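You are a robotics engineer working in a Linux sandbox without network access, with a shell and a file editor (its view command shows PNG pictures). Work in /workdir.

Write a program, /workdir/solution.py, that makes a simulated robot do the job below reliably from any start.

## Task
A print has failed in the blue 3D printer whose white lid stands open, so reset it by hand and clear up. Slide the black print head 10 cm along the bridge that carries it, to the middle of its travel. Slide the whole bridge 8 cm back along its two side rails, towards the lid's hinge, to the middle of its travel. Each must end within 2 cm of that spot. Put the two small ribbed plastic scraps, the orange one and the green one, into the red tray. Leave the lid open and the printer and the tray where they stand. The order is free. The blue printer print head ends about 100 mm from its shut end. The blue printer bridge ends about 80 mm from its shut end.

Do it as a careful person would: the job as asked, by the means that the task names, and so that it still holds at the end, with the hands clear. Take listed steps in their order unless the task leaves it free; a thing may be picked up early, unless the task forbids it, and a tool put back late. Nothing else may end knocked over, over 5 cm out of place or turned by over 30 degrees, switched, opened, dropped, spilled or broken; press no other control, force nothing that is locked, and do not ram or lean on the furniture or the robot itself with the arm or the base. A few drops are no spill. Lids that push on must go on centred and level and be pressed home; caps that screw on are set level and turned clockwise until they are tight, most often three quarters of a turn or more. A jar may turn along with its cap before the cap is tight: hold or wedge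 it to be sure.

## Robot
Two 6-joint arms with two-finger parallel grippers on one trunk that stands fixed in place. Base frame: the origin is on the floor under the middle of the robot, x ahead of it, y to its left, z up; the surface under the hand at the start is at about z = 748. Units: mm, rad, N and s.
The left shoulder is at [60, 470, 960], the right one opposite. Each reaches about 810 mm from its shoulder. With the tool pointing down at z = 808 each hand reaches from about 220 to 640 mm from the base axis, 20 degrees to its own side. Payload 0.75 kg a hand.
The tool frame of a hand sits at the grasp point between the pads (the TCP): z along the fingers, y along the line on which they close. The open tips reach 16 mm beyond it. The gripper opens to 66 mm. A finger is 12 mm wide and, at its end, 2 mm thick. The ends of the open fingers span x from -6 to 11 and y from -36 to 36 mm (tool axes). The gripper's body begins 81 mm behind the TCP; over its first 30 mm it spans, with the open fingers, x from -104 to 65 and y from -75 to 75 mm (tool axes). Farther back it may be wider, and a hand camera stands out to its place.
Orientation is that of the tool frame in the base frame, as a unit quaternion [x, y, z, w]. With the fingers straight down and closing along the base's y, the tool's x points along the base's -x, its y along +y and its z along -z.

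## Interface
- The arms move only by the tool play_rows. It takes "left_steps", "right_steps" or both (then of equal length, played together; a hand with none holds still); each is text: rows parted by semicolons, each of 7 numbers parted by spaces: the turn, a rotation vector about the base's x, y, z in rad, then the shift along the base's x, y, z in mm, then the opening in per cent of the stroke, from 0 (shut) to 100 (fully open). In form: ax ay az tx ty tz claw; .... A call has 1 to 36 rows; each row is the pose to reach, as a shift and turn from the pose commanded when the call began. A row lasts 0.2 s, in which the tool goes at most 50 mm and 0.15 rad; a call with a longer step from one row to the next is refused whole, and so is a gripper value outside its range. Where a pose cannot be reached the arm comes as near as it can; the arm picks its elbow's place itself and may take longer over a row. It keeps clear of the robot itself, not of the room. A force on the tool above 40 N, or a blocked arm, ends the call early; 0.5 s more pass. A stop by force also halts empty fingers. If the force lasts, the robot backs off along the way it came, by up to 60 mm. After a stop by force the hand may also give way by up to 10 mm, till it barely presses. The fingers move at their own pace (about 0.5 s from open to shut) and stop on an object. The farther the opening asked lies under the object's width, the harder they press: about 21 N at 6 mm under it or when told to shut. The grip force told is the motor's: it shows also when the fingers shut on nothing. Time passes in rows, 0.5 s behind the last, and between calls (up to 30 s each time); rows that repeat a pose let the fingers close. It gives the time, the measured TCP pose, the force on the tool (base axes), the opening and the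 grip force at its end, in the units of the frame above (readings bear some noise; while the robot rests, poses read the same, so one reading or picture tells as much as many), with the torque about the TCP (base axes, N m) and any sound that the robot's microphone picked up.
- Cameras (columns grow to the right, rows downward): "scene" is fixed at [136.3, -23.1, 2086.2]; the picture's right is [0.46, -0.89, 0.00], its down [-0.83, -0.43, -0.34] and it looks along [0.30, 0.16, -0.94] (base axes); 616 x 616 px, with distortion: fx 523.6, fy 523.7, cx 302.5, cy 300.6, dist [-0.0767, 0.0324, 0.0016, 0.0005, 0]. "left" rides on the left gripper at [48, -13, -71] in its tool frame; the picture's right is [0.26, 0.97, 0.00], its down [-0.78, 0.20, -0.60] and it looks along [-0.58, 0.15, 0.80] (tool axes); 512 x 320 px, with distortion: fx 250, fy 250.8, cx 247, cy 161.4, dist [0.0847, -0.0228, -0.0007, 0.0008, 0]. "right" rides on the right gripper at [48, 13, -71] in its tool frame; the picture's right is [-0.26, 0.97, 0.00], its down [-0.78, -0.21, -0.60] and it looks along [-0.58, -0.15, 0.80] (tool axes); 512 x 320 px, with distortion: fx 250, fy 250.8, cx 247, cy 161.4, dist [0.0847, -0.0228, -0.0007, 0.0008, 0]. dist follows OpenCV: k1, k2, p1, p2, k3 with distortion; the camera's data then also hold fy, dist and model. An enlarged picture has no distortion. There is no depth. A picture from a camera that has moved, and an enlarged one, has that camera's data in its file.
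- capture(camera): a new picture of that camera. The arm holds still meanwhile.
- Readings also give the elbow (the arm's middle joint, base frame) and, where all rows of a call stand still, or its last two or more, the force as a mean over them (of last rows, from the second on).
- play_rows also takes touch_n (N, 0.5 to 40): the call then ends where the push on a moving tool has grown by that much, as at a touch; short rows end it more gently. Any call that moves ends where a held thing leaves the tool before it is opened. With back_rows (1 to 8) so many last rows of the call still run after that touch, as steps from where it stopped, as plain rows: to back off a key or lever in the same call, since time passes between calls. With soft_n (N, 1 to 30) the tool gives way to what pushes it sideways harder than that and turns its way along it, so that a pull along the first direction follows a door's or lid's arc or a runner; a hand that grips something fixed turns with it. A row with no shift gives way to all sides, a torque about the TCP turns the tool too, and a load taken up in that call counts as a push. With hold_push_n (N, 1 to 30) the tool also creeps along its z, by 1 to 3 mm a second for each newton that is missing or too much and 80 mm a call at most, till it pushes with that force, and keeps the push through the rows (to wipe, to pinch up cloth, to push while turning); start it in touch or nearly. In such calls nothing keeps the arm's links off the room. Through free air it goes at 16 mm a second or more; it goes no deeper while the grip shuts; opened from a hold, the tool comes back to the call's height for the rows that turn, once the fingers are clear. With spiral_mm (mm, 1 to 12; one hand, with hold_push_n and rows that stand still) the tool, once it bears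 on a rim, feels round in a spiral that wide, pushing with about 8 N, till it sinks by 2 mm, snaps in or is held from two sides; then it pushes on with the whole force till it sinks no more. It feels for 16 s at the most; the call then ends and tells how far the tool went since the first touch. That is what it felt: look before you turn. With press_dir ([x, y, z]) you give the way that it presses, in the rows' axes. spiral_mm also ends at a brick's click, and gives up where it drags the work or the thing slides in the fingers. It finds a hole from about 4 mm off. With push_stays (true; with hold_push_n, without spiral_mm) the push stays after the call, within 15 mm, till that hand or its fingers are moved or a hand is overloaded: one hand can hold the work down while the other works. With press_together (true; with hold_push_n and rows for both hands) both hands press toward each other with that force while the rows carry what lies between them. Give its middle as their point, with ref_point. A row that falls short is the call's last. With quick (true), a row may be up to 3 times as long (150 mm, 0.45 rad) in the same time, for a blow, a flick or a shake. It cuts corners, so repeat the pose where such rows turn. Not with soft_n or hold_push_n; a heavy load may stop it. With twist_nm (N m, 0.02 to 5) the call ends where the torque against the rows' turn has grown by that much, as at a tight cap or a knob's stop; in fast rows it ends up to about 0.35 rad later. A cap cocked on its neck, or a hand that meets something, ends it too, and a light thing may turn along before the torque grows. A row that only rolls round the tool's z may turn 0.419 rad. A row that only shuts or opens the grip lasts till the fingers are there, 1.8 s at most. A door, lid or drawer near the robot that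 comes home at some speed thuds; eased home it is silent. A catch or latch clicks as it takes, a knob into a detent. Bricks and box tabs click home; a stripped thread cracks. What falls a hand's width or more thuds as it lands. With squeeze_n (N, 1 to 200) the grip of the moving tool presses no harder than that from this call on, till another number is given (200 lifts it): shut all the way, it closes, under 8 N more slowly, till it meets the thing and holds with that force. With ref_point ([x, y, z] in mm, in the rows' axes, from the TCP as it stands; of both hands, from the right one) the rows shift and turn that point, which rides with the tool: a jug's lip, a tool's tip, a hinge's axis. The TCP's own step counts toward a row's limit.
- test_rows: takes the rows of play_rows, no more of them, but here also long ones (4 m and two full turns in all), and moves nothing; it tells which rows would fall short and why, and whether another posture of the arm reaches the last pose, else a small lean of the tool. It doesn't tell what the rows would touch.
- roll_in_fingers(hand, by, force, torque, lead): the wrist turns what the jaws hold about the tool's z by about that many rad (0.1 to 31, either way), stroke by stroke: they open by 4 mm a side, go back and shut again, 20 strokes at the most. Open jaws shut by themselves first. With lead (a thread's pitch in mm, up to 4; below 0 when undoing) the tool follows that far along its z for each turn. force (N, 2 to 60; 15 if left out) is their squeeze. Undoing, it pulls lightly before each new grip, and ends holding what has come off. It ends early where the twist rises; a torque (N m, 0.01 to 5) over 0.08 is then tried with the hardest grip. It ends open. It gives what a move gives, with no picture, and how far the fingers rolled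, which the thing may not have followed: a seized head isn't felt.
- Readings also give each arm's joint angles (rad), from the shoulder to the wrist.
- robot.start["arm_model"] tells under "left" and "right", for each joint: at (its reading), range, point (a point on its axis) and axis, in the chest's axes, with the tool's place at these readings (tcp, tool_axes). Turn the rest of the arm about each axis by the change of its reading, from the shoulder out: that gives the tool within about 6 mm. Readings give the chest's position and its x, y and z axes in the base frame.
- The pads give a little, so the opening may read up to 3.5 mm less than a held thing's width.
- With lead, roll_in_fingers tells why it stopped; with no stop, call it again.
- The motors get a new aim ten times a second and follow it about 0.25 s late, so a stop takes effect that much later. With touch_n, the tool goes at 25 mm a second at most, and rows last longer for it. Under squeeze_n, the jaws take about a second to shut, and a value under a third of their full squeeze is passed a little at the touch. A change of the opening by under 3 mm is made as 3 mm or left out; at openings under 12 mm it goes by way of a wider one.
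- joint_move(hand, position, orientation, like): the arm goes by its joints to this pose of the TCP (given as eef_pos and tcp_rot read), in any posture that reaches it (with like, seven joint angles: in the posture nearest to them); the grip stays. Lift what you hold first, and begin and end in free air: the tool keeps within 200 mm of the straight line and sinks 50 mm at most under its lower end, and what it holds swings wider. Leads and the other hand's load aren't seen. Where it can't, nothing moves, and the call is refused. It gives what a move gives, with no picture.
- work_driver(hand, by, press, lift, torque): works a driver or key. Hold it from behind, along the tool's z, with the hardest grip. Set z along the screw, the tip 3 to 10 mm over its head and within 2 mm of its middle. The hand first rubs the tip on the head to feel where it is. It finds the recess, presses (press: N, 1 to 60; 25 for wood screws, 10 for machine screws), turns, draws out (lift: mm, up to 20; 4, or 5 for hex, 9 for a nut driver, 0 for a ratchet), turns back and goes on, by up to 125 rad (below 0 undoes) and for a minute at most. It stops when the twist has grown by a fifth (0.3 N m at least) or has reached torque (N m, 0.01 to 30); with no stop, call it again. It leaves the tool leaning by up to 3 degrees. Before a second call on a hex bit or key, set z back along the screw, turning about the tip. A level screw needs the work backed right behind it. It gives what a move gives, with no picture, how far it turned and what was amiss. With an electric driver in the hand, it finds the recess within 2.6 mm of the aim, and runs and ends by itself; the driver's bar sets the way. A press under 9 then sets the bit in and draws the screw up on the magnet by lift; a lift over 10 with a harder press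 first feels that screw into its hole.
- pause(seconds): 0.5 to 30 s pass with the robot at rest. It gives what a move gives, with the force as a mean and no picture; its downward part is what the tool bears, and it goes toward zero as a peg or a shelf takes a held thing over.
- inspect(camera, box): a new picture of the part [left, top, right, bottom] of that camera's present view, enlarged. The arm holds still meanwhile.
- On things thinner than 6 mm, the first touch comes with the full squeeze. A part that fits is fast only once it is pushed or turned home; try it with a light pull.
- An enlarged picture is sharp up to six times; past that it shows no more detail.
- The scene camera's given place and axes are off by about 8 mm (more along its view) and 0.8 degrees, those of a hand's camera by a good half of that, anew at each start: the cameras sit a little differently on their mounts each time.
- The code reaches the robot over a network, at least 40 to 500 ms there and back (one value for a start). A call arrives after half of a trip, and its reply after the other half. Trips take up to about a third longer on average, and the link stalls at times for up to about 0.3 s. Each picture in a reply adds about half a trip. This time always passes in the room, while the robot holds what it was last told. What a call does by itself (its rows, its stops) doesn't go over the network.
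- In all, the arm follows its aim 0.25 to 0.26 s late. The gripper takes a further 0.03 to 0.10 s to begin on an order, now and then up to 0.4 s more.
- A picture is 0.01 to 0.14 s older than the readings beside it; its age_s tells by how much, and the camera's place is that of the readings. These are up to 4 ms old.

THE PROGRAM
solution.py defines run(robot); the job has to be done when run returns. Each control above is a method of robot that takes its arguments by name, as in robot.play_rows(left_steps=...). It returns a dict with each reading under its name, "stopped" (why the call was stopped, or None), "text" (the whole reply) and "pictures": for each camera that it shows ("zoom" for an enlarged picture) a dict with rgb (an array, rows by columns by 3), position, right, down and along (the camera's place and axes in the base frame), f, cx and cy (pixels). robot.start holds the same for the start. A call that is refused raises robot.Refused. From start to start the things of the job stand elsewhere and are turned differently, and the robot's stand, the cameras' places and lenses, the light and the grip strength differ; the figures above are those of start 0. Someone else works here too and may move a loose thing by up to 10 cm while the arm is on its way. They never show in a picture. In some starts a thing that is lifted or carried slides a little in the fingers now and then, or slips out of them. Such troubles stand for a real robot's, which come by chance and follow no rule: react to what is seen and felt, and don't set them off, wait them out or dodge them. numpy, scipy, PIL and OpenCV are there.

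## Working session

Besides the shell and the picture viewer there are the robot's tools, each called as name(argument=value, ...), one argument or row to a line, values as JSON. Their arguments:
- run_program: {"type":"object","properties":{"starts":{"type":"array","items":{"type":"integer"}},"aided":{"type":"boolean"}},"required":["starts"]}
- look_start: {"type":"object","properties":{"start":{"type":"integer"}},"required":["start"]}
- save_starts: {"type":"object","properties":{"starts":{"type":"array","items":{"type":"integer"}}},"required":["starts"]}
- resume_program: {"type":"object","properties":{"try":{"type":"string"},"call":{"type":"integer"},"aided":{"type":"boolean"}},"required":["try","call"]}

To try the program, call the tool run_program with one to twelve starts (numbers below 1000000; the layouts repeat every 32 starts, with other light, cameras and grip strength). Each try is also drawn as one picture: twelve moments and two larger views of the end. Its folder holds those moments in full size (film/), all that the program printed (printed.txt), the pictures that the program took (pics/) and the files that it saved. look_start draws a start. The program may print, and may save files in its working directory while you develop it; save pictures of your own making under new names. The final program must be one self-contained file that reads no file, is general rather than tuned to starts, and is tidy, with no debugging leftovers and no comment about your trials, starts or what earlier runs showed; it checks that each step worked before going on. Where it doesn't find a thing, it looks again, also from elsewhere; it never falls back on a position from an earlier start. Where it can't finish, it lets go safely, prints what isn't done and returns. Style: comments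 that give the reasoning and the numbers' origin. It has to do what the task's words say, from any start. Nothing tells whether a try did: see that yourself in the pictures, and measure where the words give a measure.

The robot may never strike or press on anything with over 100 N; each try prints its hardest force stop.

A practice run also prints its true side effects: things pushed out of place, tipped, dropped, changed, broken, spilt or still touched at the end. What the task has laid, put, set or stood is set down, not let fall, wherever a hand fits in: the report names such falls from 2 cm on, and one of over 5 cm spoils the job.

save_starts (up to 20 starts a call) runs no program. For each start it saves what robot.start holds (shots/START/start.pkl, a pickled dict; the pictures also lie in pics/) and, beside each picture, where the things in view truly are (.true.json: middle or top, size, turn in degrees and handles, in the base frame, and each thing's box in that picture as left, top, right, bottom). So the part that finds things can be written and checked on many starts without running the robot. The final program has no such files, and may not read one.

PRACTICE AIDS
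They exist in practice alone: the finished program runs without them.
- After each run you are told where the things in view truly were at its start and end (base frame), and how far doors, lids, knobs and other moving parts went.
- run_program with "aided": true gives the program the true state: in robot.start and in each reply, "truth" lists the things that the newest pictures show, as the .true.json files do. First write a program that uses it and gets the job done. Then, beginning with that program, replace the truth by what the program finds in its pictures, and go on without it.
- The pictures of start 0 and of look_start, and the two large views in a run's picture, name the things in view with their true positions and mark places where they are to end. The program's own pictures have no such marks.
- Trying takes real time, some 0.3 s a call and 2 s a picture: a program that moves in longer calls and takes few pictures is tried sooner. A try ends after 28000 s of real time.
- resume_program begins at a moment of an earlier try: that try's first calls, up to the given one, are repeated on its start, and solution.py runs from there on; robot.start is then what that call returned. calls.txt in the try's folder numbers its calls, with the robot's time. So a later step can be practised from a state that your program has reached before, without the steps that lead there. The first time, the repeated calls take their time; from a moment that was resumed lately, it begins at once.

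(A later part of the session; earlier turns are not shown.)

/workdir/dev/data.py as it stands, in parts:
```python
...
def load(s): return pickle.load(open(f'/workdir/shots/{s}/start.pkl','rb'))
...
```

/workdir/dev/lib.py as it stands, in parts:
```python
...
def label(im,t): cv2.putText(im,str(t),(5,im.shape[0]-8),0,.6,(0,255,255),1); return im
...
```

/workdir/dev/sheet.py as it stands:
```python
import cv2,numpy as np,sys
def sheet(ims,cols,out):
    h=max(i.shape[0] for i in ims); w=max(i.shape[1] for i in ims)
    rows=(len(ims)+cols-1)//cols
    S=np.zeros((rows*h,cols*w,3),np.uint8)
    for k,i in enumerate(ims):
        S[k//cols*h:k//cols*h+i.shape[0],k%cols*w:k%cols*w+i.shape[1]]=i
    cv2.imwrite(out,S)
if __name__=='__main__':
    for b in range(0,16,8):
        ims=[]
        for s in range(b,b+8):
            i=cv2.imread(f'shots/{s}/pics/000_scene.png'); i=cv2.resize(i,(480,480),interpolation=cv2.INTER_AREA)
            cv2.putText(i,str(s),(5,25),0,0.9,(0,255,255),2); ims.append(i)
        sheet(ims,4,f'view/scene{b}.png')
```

View /workdir/view/a.png

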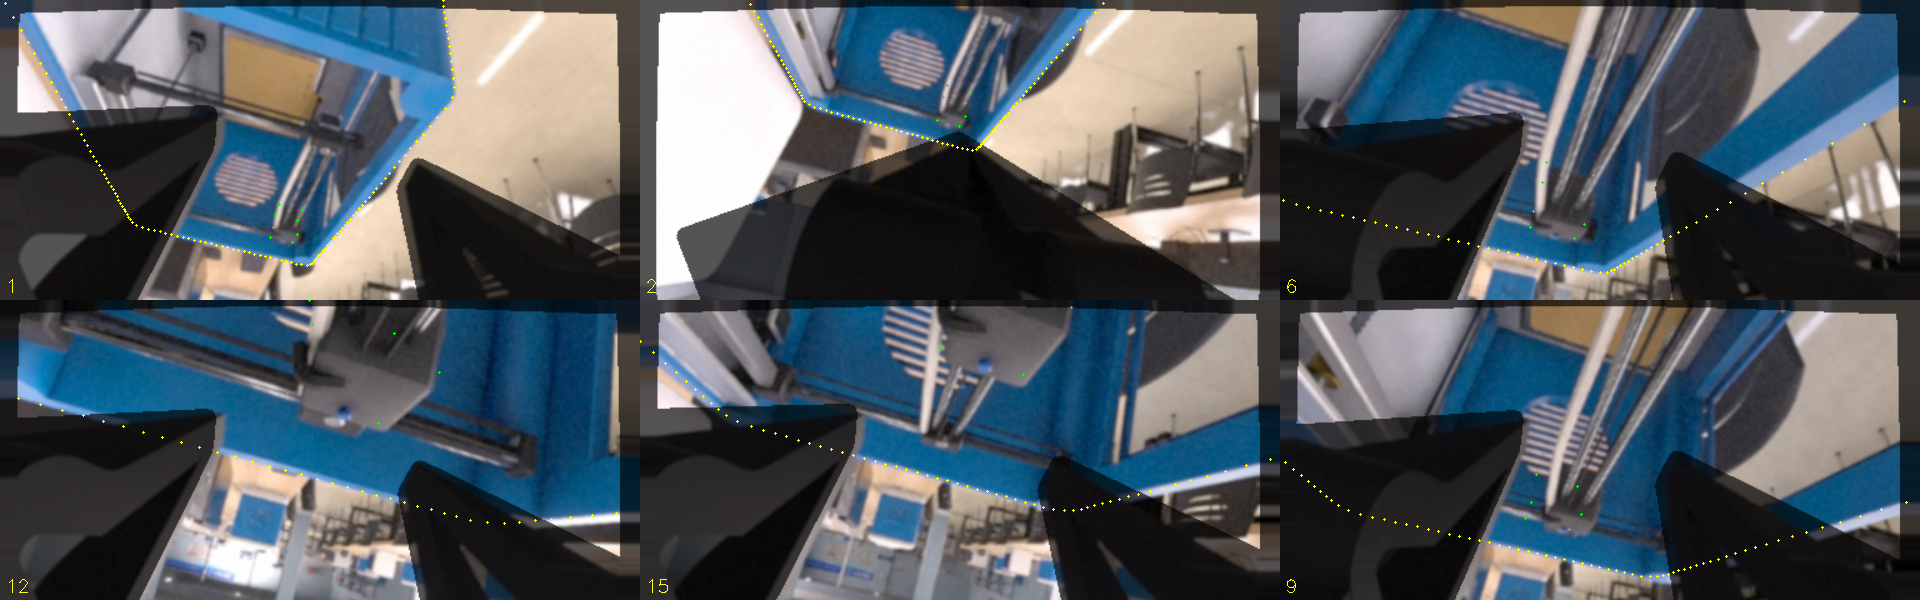

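```bash
cd /workdir && ls . src dev && cat src/p1.py
```

```text
.:
dev
pics
runs
shots
solution.py
src
start0
view

dev:
colstats.py
data.py
e1.py
e2.py
e2_0.pkl
e3.py
e4.py
k0.py
lib.py
mounts.pkl
rect.py
sheet.py
t_finger.py
t_finger2.py
t_scene.py

src:
p1.py
p2.py
"""Reset the blue printer by hand and put the two scraps into the red tray.

The scene camera tells roughly where things stand. Its place and the arms' readings are both
off by more than a grip allows, so the hand's own camera guides each last approach and checks
each result. Arm paths are planned against a model of the printer, its lid and the tray.
Units are mm, rad and N.
"""
import copy
import itertools

import cv2
import numpy as np
from scipy.spatial.transform import Rotation

UP = np.array([0.0, 0.0, 1.0])


class Trouble(Exception):
    """A step cannot be done, or did not work."""


def turn(axis, angle):
    """Rotation matrix about base axis 0, 1 or 2; an array of angles gives a stack."""
    angle = np.asarray(angle, float)
    i, j = (axis + 1) % 3, (axis + 2) % 3
    matrix = np.zeros(angle.shape + (3, 3))
    matrix[..., axis, axis] = 1
    matrix[..., i, i] = matrix[..., j, j] = np.cos(angle)
    matrix[..., j, i], matrix[..., i, j] = np.sin(angle), -np.sin(angle)
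    return matrix


def from_rotvec(vector):
    return Rotation.from_rotvec(vector).as_matrix()


def to_rotvec(matrix):
    return Rotation.from_matrix(matrix).as_rotvec()


def length(vector):
    return np.linalg.norm(vector, axis=-1)


def box_corners(low, high):
    return np.array(list(itertools.product(*zip(low, high))), float)


# ---------------------------------------------------------------------------------------------
# The things. Sizes were measured in enlarged pictures. The printer's frame lies on the table
# under its middle: x runs along the bridge away from the robot, y from the hinge to the door.

TABLE_Z = 748.0                     # given, to within about 1 cm


class Place:
    """Where an upright thing stands (x, y, z of its foot, and yaw), with the covariance."""

    def __init__(self, pose, spread=(30.0, 30.0, 7.0, 0.1)):
        self.pose = np.array(pose, float)
        self.covariance = np.diag(np.square(spread))

    @property
    def foot(self):
        return self.pose[:3]

    @property
    def yaw(self):
        return self.pose[3]

    @property
    def axes(self):
        return turn(2, self.yaw)

    def to_base(self, points):
        return np.asarray(points, float) @ self.axes.T + self.foot

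    def to_local(self, points):
        return (np.asarray(points, float) - self.foot) @ self.axes


class Prism:
    """An upright box with rounded corners."""

    def __init__(self, size, radius, low, high):
        self.half, self.low, self.high = np.array(size) / 2, low, high
        angles = np.radians(np.add.outer([0, 90, 180, 270], [0, 30, 60, 90]))
        centres = np.array([[1, 1], [-1, 1], [-1, -1], [1, -1]]) * (self.half - radius)
        arcs = radius * np.stack([np.cos(angles), np.sin(angles)], -1)
        ring = (centres[:, None] + arcs).reshape(-1, 2)
        self.bottom, self.top = (np.c_[ring, np.full(len(ring), z)] for z in (low, high))
        self.corners = np.vstack([self.bottom, self.top])

    def outline(self, eye, spacing):
        """Points on the edges that bound the prism as seen from eye, and the edges' directions."""
        n = len(self.top)
        normals = np.cross(np.roll(self.top, -1, 0) - self.top, UP)
        facing = np.sum(normals * (eye - self.top), 1) > 0
        edges = []
        for i in range(n):
            if facing[i] != (eye[2] > self.high):
                edges.append((self.top[i], self.top[(i + 1) % n]))
            if facing[i]:
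                edges.append((self.bottom[i], self.bottom[(i + 1) % n]))
            if facing[i] != facing[i - 1]:
                edges.append((self.bottom[i], self.top[i]))
        return sample_edges(edges, spacing)


def sample_edges(edges, spacing):
    points, directions = [], []
    for start, end in np.asarray(edges, float):
        count = max(1, round(length(end - start) / spacing))
        points.extend(start + np.outer((np.arange(count) + 0.5) / count, end - start))
        directions.extend([(end - start) / length(end - start)] * count)
    return np.array(points), np.array(directions)


PRINTER = Prism((440.0, 320.0), 20.0, 60.0, 360.0)      # the blue housing over its white base
WALL = 12.0
LID_HINGE = np.array([0.0, -162.0, 361.0])
LID_AXES = turn(0, np.radians(100))                     # it stands open by 100 degrees
LID_BOX = (-222.0, 0.0, 0.0), (222.0, 335.0, 42.0)      # from the hinge, in the lid's axes
LID_CORNERS = box_corners(*LID_BOX) @ LID_AXES.T + LID_HINGE

HEAD_GOAL = np.array([35.0, 11.5])      # the head's middle with both slides at mid travel
HEAD_TRAVEL = np.array([100.0, 80.0])   # from there to the slides' ends, as the task says
HEAD_HALF, HEAD_TOP = 20.0, 348.0       # a square block, 12 mm under the rim
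ROD_Z = 331.0                           # the two rods of the bridge

TRAY = Prism((179.0, 140.0), 20.0, 0.0, 40.0)
TRAY_FLOOR = 4.0                        # also the thickness of its walls
SCRAP_SIZE = np.array([32.0, 22.0, 15.0])   # varies by some percent
```

```bash
cd /workdir && cat src/p2.py
```

```text
# ---------------------------------------------------------------------------------------------
# Seeing

# One open finger in tool axes, y counted outwards from its pad: a wedge that widens backwards.
FINGER = np.array([[-2, 0.3, 17], [8.5, 0.3, 17], [12.7, 10.9, -5], [-13.6, 3.2, -18],
                   [30, 6, -52], [26, 30, -52], [-25, 6, -52], [-25, 28, -52]])
FULL_OPENING = 66.0


class View:
    """An undistorted picture, its camera, and how far that camera may be from its given pose."""

    def __init__(self, picture, pivot=None, shift=np.zeros(3)):
        self.eye = np.array(picture["position"], float) + shift
        axes = np.column_stack([picture[name] for name in ("right", "down", "along")])
        self.axes = Rotation.from_matrix(axes).as_matrix()
        self.focal = np.array([picture["f"], picture.get("fy", picture["f"])], float)
        self.centre = np.array([picture["cx"], picture["cy"]], float)
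        # Given errors: the scene camera's about itself, a hand's about its TCP (the pivot).
        self.pivot = self.eye if pivot is None else pivot
        self.spread = np.repeat([8.0, 0.011] if pivot is None else [5.0, 0.06], 3)
        rgb = np.asarray(picture["rgb"], np.float32)
        self.clear = np.ones(rgb.shape[:2], bool)       # pixels that show the room
        if picture.get("dist") is not None:
            lens = np.diag([*self.focal, 1.0])
            lens[:2, 2] = self.centre
            maps = cv2.initUndistortRectifyMap(lens, np.array(picture["dist"], float), None, lens,
                                               rgb.shape[1::-1], cv2.CV_32FC1)
            self.clear = cv2.remap(np.uint8(self.clear), *maps, cv2.INTER_NEAREST) > 0
            rgb = cv2.remap(rgb, *maps, cv2.INTER_LINEAR, borderMode=cv2.BORDER_REPLICATE)
        self.rgb = cv2.GaussianBlur(rgb, (0, 0), 0.7)
        # Log ratios of the channels ignore brightness; the 8 calms the grain of dark pixels.
        logs = np.log(self.rgb + 8)
        self.redness, self.yellowness = logs[..., 0] - logs[..., 1], logs[..., 1] - logs[..., 2]
        # The housing's blue is over 2.7 times its red; tinted greys stay under 1.6 times.
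        self.blue = (self.redness + self.yellowness < -0.6) & (self.yellowness < -0.15)

    def moved(self, change):
        """This view with the camera shifted by change[:3] and turned by change[3:]."""
        view, rotation = copy.copy(self), from_rotvec(change[3:])
        view.pivot = self.pivot + change[:3]
        view.eye = view.pivot + rotation @ (self.eye - self.pivot)
        view.axes = rotation @ self.axes
        return view

    def depth(self, points):
        return (points - self.eye) @ self.axes[:, 2]

    def project(self, points):
        """Pixels of points; those behind the camera land far outside the picture."""
        local = (points - self.eye) @ self.axes
        return self.centre + self.focal * local[..., :2] / np.maximum(local[..., 2:], 3.0)

    def on_level(self, pixels, z):
        """Where the pixels' rays meet the level z; very far off if they never do."""
        flat = (np.asarray(pixels, float) - self.centre) / self.focal
        rays = flat @ self.axes[:, :2].T + self.axes[:, 2]
        return self.eye + rays * (z - self.eye[2]) / np.minimum(rays[..., 2:], -1e-3)

    def cover(self, points, grow=0):
        """Mask of the convex body with these corners, grown by some pixels."""
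        depth = self.depth(points) - 10
        front, back = depth > 0, depth <= 0
        mask = np.zeros(self.clear.shape, np.uint8)
        if front.any():
            # Cut the body just before the lens, or corners behind it would project wrongly.
            share = (depth[front, None] / (depth[front, None] - depth[back]))[..., None]
            cuts = points[front, None] * (1 - share) + points[back] * share
            pixels = self.project(np.vstack([points[front], cuts.reshape(-1, 3)]))
            hull = cv2.convexHull(np.int32(np.round(pixels)))
            cv2.fillConvexPoly(mask, hull, 1)
            if grow:
                cv2.polylines(mask, [hull], True, 1, 2 * int(grow))
        return mask > 0


def lookup(image, pixels):
    """Interpolated values of an image at an array of pixels; 0 outside it."""
    grid = np.float32(pixels).reshape(len(pixels), -1, 2)
    values = cv2.remap(np.float32(image), grid, None, cv2.INTER_LINEAR)
    return values.reshape(pixels.shape[:-1] + image.shape[2:])


def edge_normals(view, points, directions, inside):
    """Pixels of edge points, and unit normals in the picture that point away from inside."""
    pixels = view.project(points)
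    normals = (view.project(points + directions) - pixels)[..., ::-1] * [1, -1]
    inwards = view.project(points + 0.01 * (inside - points)) - pixels
    normals *= -np.sign(np.sum(normals * inwards, -1, keepdims=True))
    return pixels, normals / (length(normals)[..., None] + 1e-9)


def find_edges(view, mask, seen, pixels, normals, reach):
    """Along each normal, where the mask ends for good. Gives offsets and which were found."""
    inner, outer = 3, 12
    steps = np.arange(-reach - inner, reach + outer + 1)
    lines = pixels[:, None] + steps[:, None] * normals[:, None]
    windows = [np.lib.stride_tricks.sliding_window_view(lookup(image, lines), inner + outer + 1, 1)
               for image in (mask & seen, seen)]
    outside = windows[0][..., inner + 1:]
    contrast = (windows[0][..., :inner].mean(-1)
                - 0.5 * outside[..., :inner].mean(-1) - 0.5 * outside.mean(-1))
    contrast *= windows[1][..., :2 * inner + 1].min(-1) > 0.99
    offsets = np.arange(-reach, reach + 1)
    best = np.argmax(contrast - 0.15 * np.abs(offsets) / reach, 1)
    found = contrast[np.arange(len(best)), best] > 0.6
    # A mask's border depends on its threshold; halfway between the two colours does not.
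    across = offsets[best, None] + np.arange(-inner, inner + 1)
    colours = lookup(view.rgb, pixels[:, None] + across[..., None] * normals[:, None])
    change = colours[:, :1] - colours[:, -1:]
    share = np.sum((colours - colours[:, -1:]) * change, -1) / (np.sum(change ** 2, -1) + 1e-6)
    return across[:, 0] - 0.5 + np.clip(share, 0, 1).sum(1), found


def fit_outline(view, prism, place, mask, seen):
    """Lays a prism's outline on the border of its mask, by moving both the thing and the camera,
    each as far as it is uncertain. Gives the better place and view, or None for a poor fit."""
    prior = np.zeros((10, 10))
    prior[:4, :4], prior[4:, 4:] = np.linalg.inv(place.covariance), np.diag(view.spread ** -2.0)
    middle = prism.corners.mean(0)
    distance = length(place.to_base(middle) - view.eye)
    doubt = np.hypot(np.sqrt(place.covariance[0, 0]), view.spread[0]) / distance
    widest = int(np.clip(2.2 * view.focal[0] * np.hypot(doubt, view.spread[3]), 12, 60))
    change = np.zeros(10)

    def state(values):
        return Place(place.pose + values[:4]), view.moved(values[4:])

    for reach in (widest, widest // 2, widest // 4 + 2, 5, 4):
        at, camera = state(change)
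        points, directions = prism.outline(at.to_local(camera.eye), 6 * distance / view.focal[0])
        if not len(points):
            return None
        pixels, normals = edge_normals(camera, at.to_base(points), directions @ at.axes.T,
                                       at.to_base(middle))
        ahead = camera.depth(at.to_base(points)) > 20
        offsets, found = find_edges(camera, mask, seen, pixels, normals, reach)
        found &= ahead
        if found.sum() < 12:
            return None
        expected = np.sum(ahead & (lookup(seen, pixels) > 0.99))
        targets = pixels + offsets[:, None] * normals

        def misses(values):
            at, camera = state(values)
            return np.sum((camera.project(at.to_base(points)) - targets) * normals, 1)[found]

        # Stray matches lose their weight step by step. Neighbouring points share their errors,
        # so each counts as uncertain by 2 px.
        for scale in np.geomspace(reach / 2, 1.2, 6):
            miss = misses(change)
            slopes = np.column_stack([misses(change + d) - miss for d in 1e-4 * np.eye(10)]) / 1e-4
            weighted = slopes.T / (1 + (miss / scale) ** 2) / 2.0 ** 2
            information = weighted @ slopes + prior
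            change = change - np.linalg.solve(information, weighted @ miss + prior @ change)
    agreeing = np.sum(np.abs(misses(change)) < 2.0)
    if agreeing < max(12, 0.4 * expected) or change @ prior @ change > 6.0 ** 2:
        return None
    at, camera = state(change)
    at.covariance = np.linalg.inv(information)[:4, :4]
    return at, camera


def best_cover(views, gains, prism, guesses):
    """The pose near one of the guesses at which the prism covers the most gain in the views."""
    def gain(pose):
        corners = Place(pose).to_base(prism.corners)
        return sum(image[view.cover(corners)].sum() for view, image in zip(views, gains))

    def climb(pose):
        best = gain(pose)
        for step in (24, 12, 6, 3):
            moves = np.diag([step, step, 0, step / length(prism.half)])[[0, 1, 3]]
            while True:
                tries = np.vstack([pose + moves, pose - moves])
                scores = [gain(other) for other in tries]
                if max(scores) <= best:
                    break
                best, pose = max(scores), tries[np.argmax(scores)]
        return best, pose

    leaders = sorted(np.array(guesses, float), key=gain)[-4:]
    return max(map(climb, leaders), key=lambda result: result[0])[1]


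def fit_printer(view, printer):
    seen = view.clear & ~view.cover(printer.to_base(LID_CORNERS))
    return fit_outline(view, PRINTER, printer, view.blue, seen)


def find_printer(scene, hand_views):
    """Searches the space before the robot for the outline that holds all the blue and little
    else. Dark things may stand in front of it, so they hardly count against it."""
    views = [scene, *hand_views]
    gains = [np.where(view.blue, 1.0, np.where(view.rgb.max(-1) > 60, -0.3, -0.03)) * view.clear
             * (1.0 if view is scene else 0.2) for view in views]      # the hands are much nearer
    guesses = itertools.product(range(400, 801, 80), range(-80, 801, 80), [TABLE_Z], [0.0])
    return Place(best_cover(views, gains, PRINTER, list(guesses)))


def table_colours(view, printer):
    """Masks of the table behind the printer: where it can be seen, is red or orange, is green."""
    rows, columns = np.indices(view.clear.shape)
    spots = printer.to_local(view.on_level(np.stack([columns, rows], -1), printer.foot[2] + 15))
    seen = view.clear & (length(spots[..., :2] - [50, -450]) < 520)     # all that an arm reaches
    for corners in (PRINTER.corners * [1, 1, 1.2] - 72 * UP, LID_CORNERS):
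        seen &= ~view.cover(printer.to_base(corners), 2)
    wood = seen & (spots[..., 0] > -220) & (view.redness > 0) & (view.redness < 0.55)
    # The tray and the orange scrap are redder than the wood by at least 0.45 and 0.35.
    wood_redness = np.median(view.redness[wood]) if wood.sum() > 200 else 0.3
    red = view.redness > max(wood_redness + 0.27, 0.42)
    green = (view.redness < -0.22) & (view.yellowness > 0.1)
    return seen, red & seen, green & seen


def blobs(mask):
    """The pixels (column, row) of each connected patch of a mask, the largest first."""
    count, labels, stats, _ = cv2.connectedComponentsWithStats(np.uint8(mask))
    areas = stats[:, cv2.CC_STAT_AREA]
    order = [i for i in np.argsort(-areas) if i and areas[i] >= 12][:12]
    return [np.argwhere(labels == i)[:, ::-1] for i in order]


def find_tray(view, printer):
    """The tray's place and the view as corrected by it, or None."""
    seen, red, _ = table_colours(view, printer)
    for pixels in blobs(red)[:1]:
        middle = view.on_level(pixels.mean(0), printer.foot[2] + 20) - 20 * UP
        guesses = [[*(middle + [x, y, 0]), yaw] for x in (-40, 0, 40) for y in (-40, 0, 40)
                   for yaw in np.arange(0, np.pi, np.pi / 8)]
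        tray = Place(best_cover([view], [2.0 * red - seen], TRAY, guesses), (20, 20, 4, 0.2))
        # A scrap would fill under a twentieth of the tray's outline.
        if len(pixels) > 0.12 * view.cover(tray.to_base(TRAY.corners)).sum():
            return fit_outline(view, TRAY, tray, red, seen)
    return None


class Scrap(Place):
    """A scrap as a box on one of its faces; size is along its own x and y, and upwards."""

    def __init__(self, pose, size, scale, misfit):
        super().__init__(pose)
        self.size, self.scale, self.misfit = size, scale, misfit


def fit_scrap(view, pixels, level):
    """The box on this level whose outline is most like the patch's, by width in 24 directions."""
    directions = turn(2, np.arange(24) * np.pi / 12)[:, :2, 0]
    extent = np.max(pixels @ directions.T, 0) + 0.5
    fits = []
    # A scrap mostly lies on a broad face, so another one has to fit clearly better.
    for face, handicap in (([0, 1, 2], 1.0), ([0, 2, 1], 1.5), ([1, 2, 0], 2.0)):
        size = SCRAP_SIZE[face]
        middle = view.on_level(pixels.mean(0), level + size[2] / 2)
        for yaw in np.radians(np.arange(0, 180, 4)):
            corners = middle + box_corners(-size / 2, size / 2) @ turn(2, yaw).T
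            model = np.max((view.project(corners) - view.project(middle)) @ directions.T, 0)
            terms = np.c_[directions, model]
            *pixel, scale = solution = np.linalg.lstsq(terms, extent, rcond=None)[0]
            misfit = handicap * np.std(terms @ solution - extent) / (scale * model.mean())
            foot = view.on_level(pixel, middle[2]) - size[2] / 2 * UP
            fits.append(Scrap([*foot, yaw], size, scale, misfit))
    return min(fits, key=lambda scrap: scrap.misfit + 0.05 * abs(np.log(scrap.scale)))


def find_scrap(view, printer, tray, colour, level):
    """The scrap of this colour on the table outside the tray, or None."""
    _, red, green = table_colours(view, printer)
    mask = green if colour == "green" else red
    if tray is not None:
        inside = view.cover(tray.to_base(TRAY.corners), 2)
        if colour == "orange" and np.sum(red & inside) > 50:
            # The scrap is yellower than the tray by 0.27 or more.
            mask = mask & (view.yellowness > np.median(view.yellowness[red & inside]) + 0.1)
        mask = mask & ~inside
    mask = cv2.morphologyEx(np.uint8(mask), cv2.MORPH_CLOSE, np.ones((3, 3)))   # joins the ribs
    mask = cv2.morphologyEx(mask, cv2.MORPH_OPEN, np.ones((3, 3)))
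    scraps = [fit_scrap(view, pixels, level) for pixels in blobs(mask)]
    scraps = [scrap for scrap in scraps if 0.6 < scrap.scale < 1.4 and scrap.misfit < 0.12]
    return min(scraps, key=lambda scrap: 4 * scrap.misfit + abs(np.log(scrap.scale)), default=None)


def mount_error(pictures):
    """How far a hand's camera sits from its given place, in tool axes: the shift that lays the
    outline of the open fingertips on edges in all the pictures (view, TCP position, tool axes)."""
    points, directions = sample_edges(FINGER[[[0, 1], [1, 2], [0, 3]]], 2.0)

    def contrast(shifts):
        total = 0
        for (view, position, axes), side in itertools.product(pictures, (-1, 1)):
            frame = (axes * [1, side, 1]).T
            tips = position + (points + [0, FULL_OPENING / 2, 0]) @ frame
            _, normals = edge_normals(view, tips, directions @ frame, tips.mean(0))
            pixels = view.project(tips - (shifts @ axes.T)[:, None])
            logs = np.log(view.rgb + 8)
            step = lookup(logs, pixels + 1.5 * normals) - lookup(logs, pixels - 1.5 * normals)
            # The fingers are black, so beside them at least one channel is brighter.
            total = total + np.tanh(step.max(-1)).mean(1) / (2 * len(pictures))
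        return total - 0.0001 * length(shifts) ** 2

    # It is off by about 3 mm across its view and twice that along it.
    view, _, axes = pictures[0]
    best = np.zeros(3)
    for steps in (np.arange(-10, 10.1, 1.0), np.arange(-1.5, 1.6, 0.25)):
        grid = np.array(list(itertools.product(steps, steps, 2 * steps)))
        shifts = best + grid @ view.axes.T @ axes
        best = shifts[np.argmax(contrast(shifts))]
    return best
```

```bash
cd /workdir && cat dev/k0.py dev/e2.py dev/lib.py dev/data.py
```

```text
import numpy as np, pickle, cv2
from scipy.spatial.transform import Rotation
SIGN={'left':-1.0,'right':1.0}
SHOULDER={'left':np.array([60.,470,960]),'right':np.array([60.,-470,960])}
L1,L2,L3=305.9,300.0,199.7
BEND=0.1956
def rz(a): c,s=np.cos(a),np.sin(a); return np.array([[c,-s,0],[s,c,0],[0,0,1.]])
def ry(a): c,s=np.cos(a),np.sin(a); return np.array([[c,0,s],[0,1.,0],[-s,0,c]])
def fk(hand,q):
    A=rz(q[0]); e=SHOULDER[hand]+A@ry(q[1]+BEND)[:,2]*L1
    F=A@ry(q[1]+q[2]); w=e+F[:,2]*L2
    R=F@rz(q[3])@ry(q[4])@rz(q[5])
    return w+R[:,2]*L3,R
def ik(hand,p,R,flip=False):
    w=p-R[:,2]*L3-SHOULDER[hand]; d=np.linalg.norm(w)
    if d>L1+L2: return None
    az=np.arctan2(w[1],w[0]); th=np.arctan2(np.hypot(w[0],w[1]),w[2])
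    a=np.arccos((L1*L1+d*d-L2*L2)/(2*L1*d)); b=np.arccos((L2*L2+d*d-L1*L1)/(2*L2*d))
    q1=th-a-BEND; q2=th+b-q1
    M=(rz(az)@ry(th+b)).T@R
    return np.array([az,q1,q2,np.arctan2(M[1,2],M[0,2]),np.arccos(M[2,2]),np.arctan2(M[2,1],-M[2,0])])
def joints(r,hand):
    q=np.array(r[hand+'_joint angles'])[[0,1,3,4,5,6]]; q[[0,3,5]]*=SIGN[hand]; return q
def pose(r,hand): return np.array(r[hand+'_eef_pos']),Rotation.from_quat(r[hand+'_tcp_rot']).as_matrix()
def tool(az,tilt,roll=0): return rz(np.radians(az))@ry(np.pi-np.radians(tilt))@rz(np.radians(roll))
class Arm:
    def __init__(s,robot,hand):
        s.robot,s.hand,s.r=robot,hand,robot.start; s.p,s.R=pose(s.r,hand); s.g=100
    def play(s,poses,**kw):
        for i in range(0,len(poses),36):
            part=poses[i:i+36]
            rows=['%.4f %.4f %.4f %.2f %.2f %.2f %.1f'%(*Rotation.from_matrix(R@s.R.T).as_rotvec(),*(p-s.p),s.g) for p,R in part]
            s.r=s.robot.play_rows(**{s.hand+'_steps':';'.join(rows)},**kw)
            s.p,s.R=part[-1]
            p,R=pose(s.r,s.hand)
            print('cmd',s.p.round(0),'err',(p-s.p).round(1),np.degrees(Rotation.from_matrix(R@s.R.T).as_rotvec()).round(1),'fk',(fk(s.hand,joints(s.r,s.hand))[0]-p).round(1),'F',s.r[s.hand+'_force'],'w',s.r[s.hand+'_grip_width'],s.r['stopped'] or '')
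            if s.r['stopped']:
                s.p,s.R=p,R; return False
        return True
    def line(s,p,R=None,step=25,**kw):
        R=s.R if R is None else R; p=np.array(p,float)
        v=Rotation.from_matrix(R@s.R.T).as_rotvec()
        n=int(max(1,np.ceil(np.linalg.norm(p-s.p)/step),np.ceil(np.linalg.norm(v)/0.12)))
        return s.play([(s.p+(p-s.p)*k/n,Rotation.from_rotvec(v*k/n).as_matrix()@s.R) for k in range(1,n+1)],**kw)
    def goq(s,q):
        q0=ik(s.hand,s.p,s.R); n=int(np.ceil(np.abs(q-q0).sum()/0.12+np.abs(q-q0)[:3].max()/0.1))+1
        return s.play([fk(s.hand,q0+(q-q0)*k/n) for k in range(1,n+1)])
    def grip(s,g): s.g=g; return s.play([(s.p,s.R)]*2)
def proj(c,p):
    d=np.asarray(p,float)-c['position']; z=d@c['along']; x=d@c['right']/z; y=d@c['down']/z
    if 'dist' in c:
        r2=x*x+y*y; k=1+c['dist'][0]*r2+c['dist'][1]*r2*r2; x,y=x*k,y*k
    return np.stack([c['cx']+c['f']*x,c['cy']+c.get('fy',c['f'])*y],-1)
def zoom(robot,p,h):
    u,v=proj(robot.start['pictures']['scene'],p); u=np.clip(u,h,616-h); v=np.clip(v,h,616-h)
    return robot.inspect(camera='scene',box=[int(u-h),int(v-h),int(u+h),int(v+h)])['pictures']['zoom']
def true_printer(T):
    g=lambda n:[x for x in T if x['name']==n]
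    h=g('blue printer print head')[0]; b=g('blue printer bridge')[0]
    d=np.array(h['centre'])-b['centre']
    yaw=0.5*(np.arctan2(d[1],d[0])-np.arctan2(4.8,129))+0.5*np.arcsin(-h['axis'][1])
    return np.array(b['centre'])-rz(yaw)@[6,87,331.5],yaw
def run(robot):
    T=robot.start['truth']; o,yaw=true_printer(T); B=rz(yaw); Y=np.degrees(yaw)
    W=lambda *p:o+B@np.array(p,float)
    out=[]
    def snap(a,tag):
        r=robot.capture(camera=a.hand); out.append((tag,a.hand,pose(a.r,a.hand),joints(a.r,a.hand),a.r[a.hand+'_grip_width'],r['pictures'][a.hand],r['truth']))
        print('snap',tag,[x['now'] for x in r['truth'] if 'head' in x['name'] or 'bridge' in x['name']])
    a=Arm(robot,'left')
    snap(a,'start')
    for k,(p,t,g) in enumerate(((W(-260,60,500),25,100),(W(-260,60,560),45,0),(W(-200,60,620),55,0),(W(-120,40,600),45,0),(W(-60,87,420),30,0),(W(-30,87,385),30,76))):
        a.g=g; a.goq(ik('left',p,tool(Y,t))); snap(a,'view%d'%k)
    a.line(W(-30,87,342),step=10); snap(a,'rods'); a.grip(0)
    for k in range(4): a.line(W(-30,67-20*k,342),step=5)
    snap(a,'moved'); a.grip(76); a.line(W(-30,7,400)); snap(a,'up')
    a.g=0; a.line(W(122,14,390),tool(Y,45)); snap(a,'overhead')
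    a.line(W(122,14,345),step=5,touch_n=5); snap(a,'touch')
    a.line(a.p); a.line(a.p+[0,0,30]); a.g=100; a.line(W(124,11,385)); snap(a,'pre')
    a.line(W(124,11,347),step=8); snap(a,'at'); a.grip(0)
    for k in range(4): a.line(W(99-25*k,11,347),step=5)
    snap(a,'moved'); a.grip(100); a.line(a.p+[0,0,60]); snap(a,'up')
    a.g=0; a.goq(ik('left',W(-200,60,620),tool(Y,55))); snap(a,'end')
    a=Arm(robot,'right')
    tr=[x for x in T if x['name']=='reject tray'][0]; tc=np.array(tr['centre']); z=o[2]
    a.g=0; a.goq(ik('right',np.array([330,-330,1100.]),tool(45,45))); snap(a,'view')
    S={tuple(x['centre']):x for x in T if x['name']=='support scrap'}
    for k,s in enumerate(S.values()):
        c=np.array(s['centre']); az=np.degrees(np.arctan2(c[1]+470,c[0]-60))
        d=(s['yaw']+90*k-az+90)%180-90; R=tool(az+d,0); print('scrap',c,d)
        a.g=100; a.goq(ik('right',c+[0,0,110],R)); snap(a,'high'); a.line(c+[0,0,50]); snap(a,'low')
        a.line(c+[0,0,-8],step=5,touch_n=5); print('z over table',pose(a.r,'right')[0][2]-z); snap(a,'touch')
        a.line(a.p+[0,0,4]); a.grip(0); snap(a,'grip'); a.line(a.p+[0,0,75],step=15); snap(a,'lift')
        az=np.degrees(np.arctan2(tc[1]+470,tc[0]-60)); p=tc+[-15,-35+50*k,0]; p[2]=z+85
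        a.goq(ik('right',p,tool(az,25))); snap(a,'overtray')
        a.line(p-[0,0,85],step=5,touch_n=5); print('z over table',pose(a.r,'right')[0][2]-z); snap(a,'set'); a.grip(70); a.line(a.p+[0,0,80]); snap(a,'up')
    pickle.dump((T,robot.start['pictures']['scene'],out),open('o.pkl','wb'))
import sys,time,glob; sys.path.insert(0,'/workdir/dev')
from data import *
from sheet import sheet
exec(''.join(open(f).read() for f in sorted(glob.glob('/workdir/src/p?.py'))))
np.set_printoptions(precision=1,suppress=True,linewidth=200)
wrapd=lambda a,p=180:(a+p/2)%p-p/2
def img(v): return np.uint8(v.rgb[...,::-1]).copy()
def dots(im,v,pts,col=(0,255,255),r=1):
    for u in v.project(pts):
        if np.abs(u).max()<5000: cv2.circle(im,(int(round(u[0])),int(round(u[1]))),r,col,-1)
    return im
def draw(im,v,prism,place,col=(0,255,255)):
    return dots(im,v,place.to_base(prism.outline(place.to_local(v.eye),10)[0]),col)
def label(im,t): cv2.putText(im,str(t),(5,im.shape[0]-8),0,.6,(0,255,255),1); return im
def tpose(d,h): return np.array(d[h+'_eef_pos']),Rotation.from_quat(d[h+'_tcp_rot']).as_matrix()
def hview(pic,p,R,width=66,mount=np.zeros(3),grow=14):
    v=View(pic,p,R@mount)
    for side in(-1,1): v.clear=v.clear&~v.cover(p+(FINGER+[0,width/2,0])*[1,side,1]@R.T,grow)
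    return v
import json,pickle,os,numpy as np
def starts(): return sorted(int(s) for s in os.listdir('/workdir/shots') if os.path.exists(f'/workdir/shots/{s}/start.pkl'))
def load(s): return pickle.load(open(f'/workdir/shots/{s}/start.pkl','rb'))
def things(s):
    T={}
    for c in('scene','left','right'):
        for x in json.load(open(f'/workdir/shots/{s}/pics/000_{c}.true.json'))['things']:
            T.setdefault((x['name'],tuple(x['centre'])),x)
    return list(T.values())
def truth(s):
    T=things(s); g=lambda n:[x for x in T if x['name']==n]
    h=g('blue printer print head')[0]; b=g('blue printer bridge')[0]
    d=np.array(h['centre'])-b['centre']
    yaw=0.5*(np.arctan2(d[1],d[0])-np.arctan2(4.8,129))+0.5*np.arcsin(-h['axis'][1])
    R=np.array([[np.cos(yaw),-np.sin(yaw)],[np.sin(yaw),np.cos(yaw)]])
    c=np.array(b['centre'][:2])-R@[6,87]
    tr=g('reject tray')[0]
    return dict(c=c,yaw=yaw,R=R,z=tr['foot_top_z'][0],head=np.array(h['centre']),tray=tr,scraps=g('support scrap'),printer=g('blue printer'),lid=g('blue printer lid'),hnow=h['now'],bnow=b['now'])
```

View /workdir/start0/pics/000_scene.png

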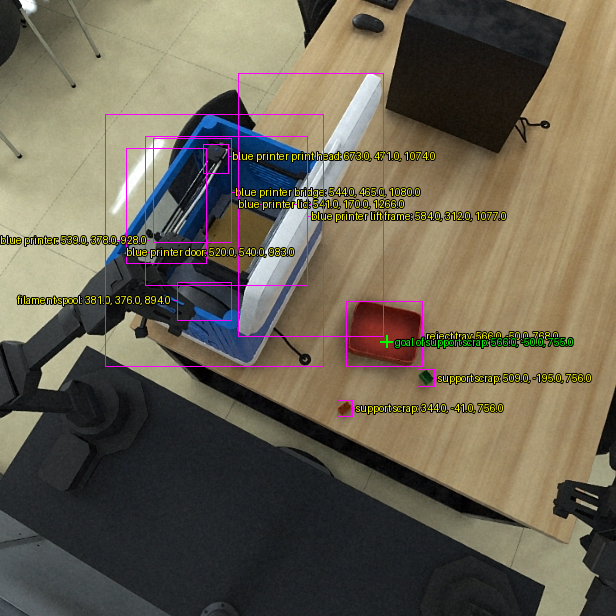

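```bash
cd /workdir && cat dev/sheet.py && ls runs && cat > dev/t_show.py <<'E'
from lib import *
T,scene,out=pickle.load(open('/workdir/dev/e2_0.pkl','rb'))
ims=[]
for i,(tag,hand,(p,R),q,w,pic,tr) in enumerate(out):
    if hand=='left': ims.append(label(np.uint8(pic['rgb'][...,::-1]).copy(),f'{i} {tag}'))
print(len(ims))
sheet(ims[:18],3)
for t in T: print(t)
E
cd dev && python t_show.py
```

```text
import cv2,numpy as np,sys
def sheet(ims,cols,out):
    h=max(i.shape[0] for i in ims); w=max(i.shape[1] for i in ims)
    rows=(len(ims)+cols-1)//cols
    S=np.zeros((rows*h,cols*w,3),np.uint8)
    for k,i in enumerate(ims):
        S[k//cols*h:k//cols*h+i.shape[0],k%cols*w:k%cols*w+i.shape[1]]=i
    cv2.imwrite(out,S)
if __name__=='__main__':
    for b in range(0,16,8):
        ims=[]
        for s in range(b,b+8):
            i=cv2.imread(f'shots/{s}/pics/000_scene.png'); i=cv2.resize(i,(480,480),interpolation=cv2.INTER_AREA)
            cv2.putText(i,str(s),(5,25),0,0.9,(0,255,255),2); ims.append(i)
        sheet(ims,4,f'view/scene{b}.png')
003_start11
003_start6
006_start25
007_start0
008_start11
008_start7
009_start7
17Traceback (most recent call last):
  File "/workdir/dev/t_show.py", line 7, in <module>
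    sheet(ims[:18],3)
    ~~~~~^^^^^^^^^^^^
TypeError: sheet() missing 1 required positional argument: 'out'
```

```bash
cd /workdir/dev && sed -i "s/def sheet(ims,cols,out):/def sheet(ims,cols,out='\/workdir\/view\/a.png'):/" sheet.py && python t_show.py
```

```text
17
{'name': 'blue printer print head', 'centre': [673.0, 471.0, 1074.0], 'moves': 'slides', 'axis': [-1.0, -0.01, 0.0], 'now': 0.0, 'shut_open': [0.0, 200.0]}
{'name': 'blue printer bridge', 'centre': [544.0, 465.0, 1080.0], 'moves': 'slides', 'axis': [-0.01, 1.0, 0.0], 'now': 160.0, 'shut_open': [0.0, 165.0]}
{'name': 'support scrap', 'centre': [344.0, -41.0, 756.0], 'size': [34.0, 23.0, 15.0], 'yaw': 154.0, 'tilt': 0, 'foot_top_z': [748.0, 764.0]}
{'name': 'reject tray', 'centre': [566.0, -50.0, 768.0], 'size': [179.0, 140.0, 40.0], 'yaw': 104.0, 'tilt': 0, 'foot_top_z': [748.0, 788.0]}
{'name': 'support scrap', 'centre': [509.0, -195.0, 756.0], 'size': [34.0, 23.0, 15.0], 'yaw': -116.0, 'tilt': 0, 'foot_top_z': [748.0, 764.0]}
{'name': 'blue printer lid', 'centre': [541.0, 170.0, 1266.0], 'handles': [[542.0, 143.0, 1435.0]], 'moves': 'turns', 'axis': [1.0, 0.01, 0.0], 'pivot': [541.0, 216.0, 1109.0], 'now': 100.0, 'shut_open': [0.0, 100.0]}
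{'name': 'filament spool', 'centre': [381.0, 376.0, 894.0], 'size': [160.0, 158.0, 46.0], 'yaw': -89.0, 'tilt': 90, 'foot_top_z': [814.0, 974.0]}
{'name': 'blue printer lift frame', 'centre': [584.0, 312.0, 1077.0], 'moves': 'slides', 'axis': [0.0, 0.0, -1.0], 'now': 0.4, 'shut_open': [0.0, 144.0]}
{'name': 'blue printer door', 'centre': [520.0, 540.0, 983.0], 'handles': [[382.0, 567.0, 983.0]], 'moves': 'turns', 'axis': [0.0, 0.0, -1.0], 'pivot': [689.0, 546.0, 748.0], 'now': 0.0, 'shut_open': [0.0, 110.0]}
{'name': 'blue printer', 'centre': [539.0, 378.0, 928.0], 'size': [440.0, 320.0, 360.0], 'yaw': -179.0, 'tilt': 0, 'foot_top_z': [748.0, 1108.0]}
```

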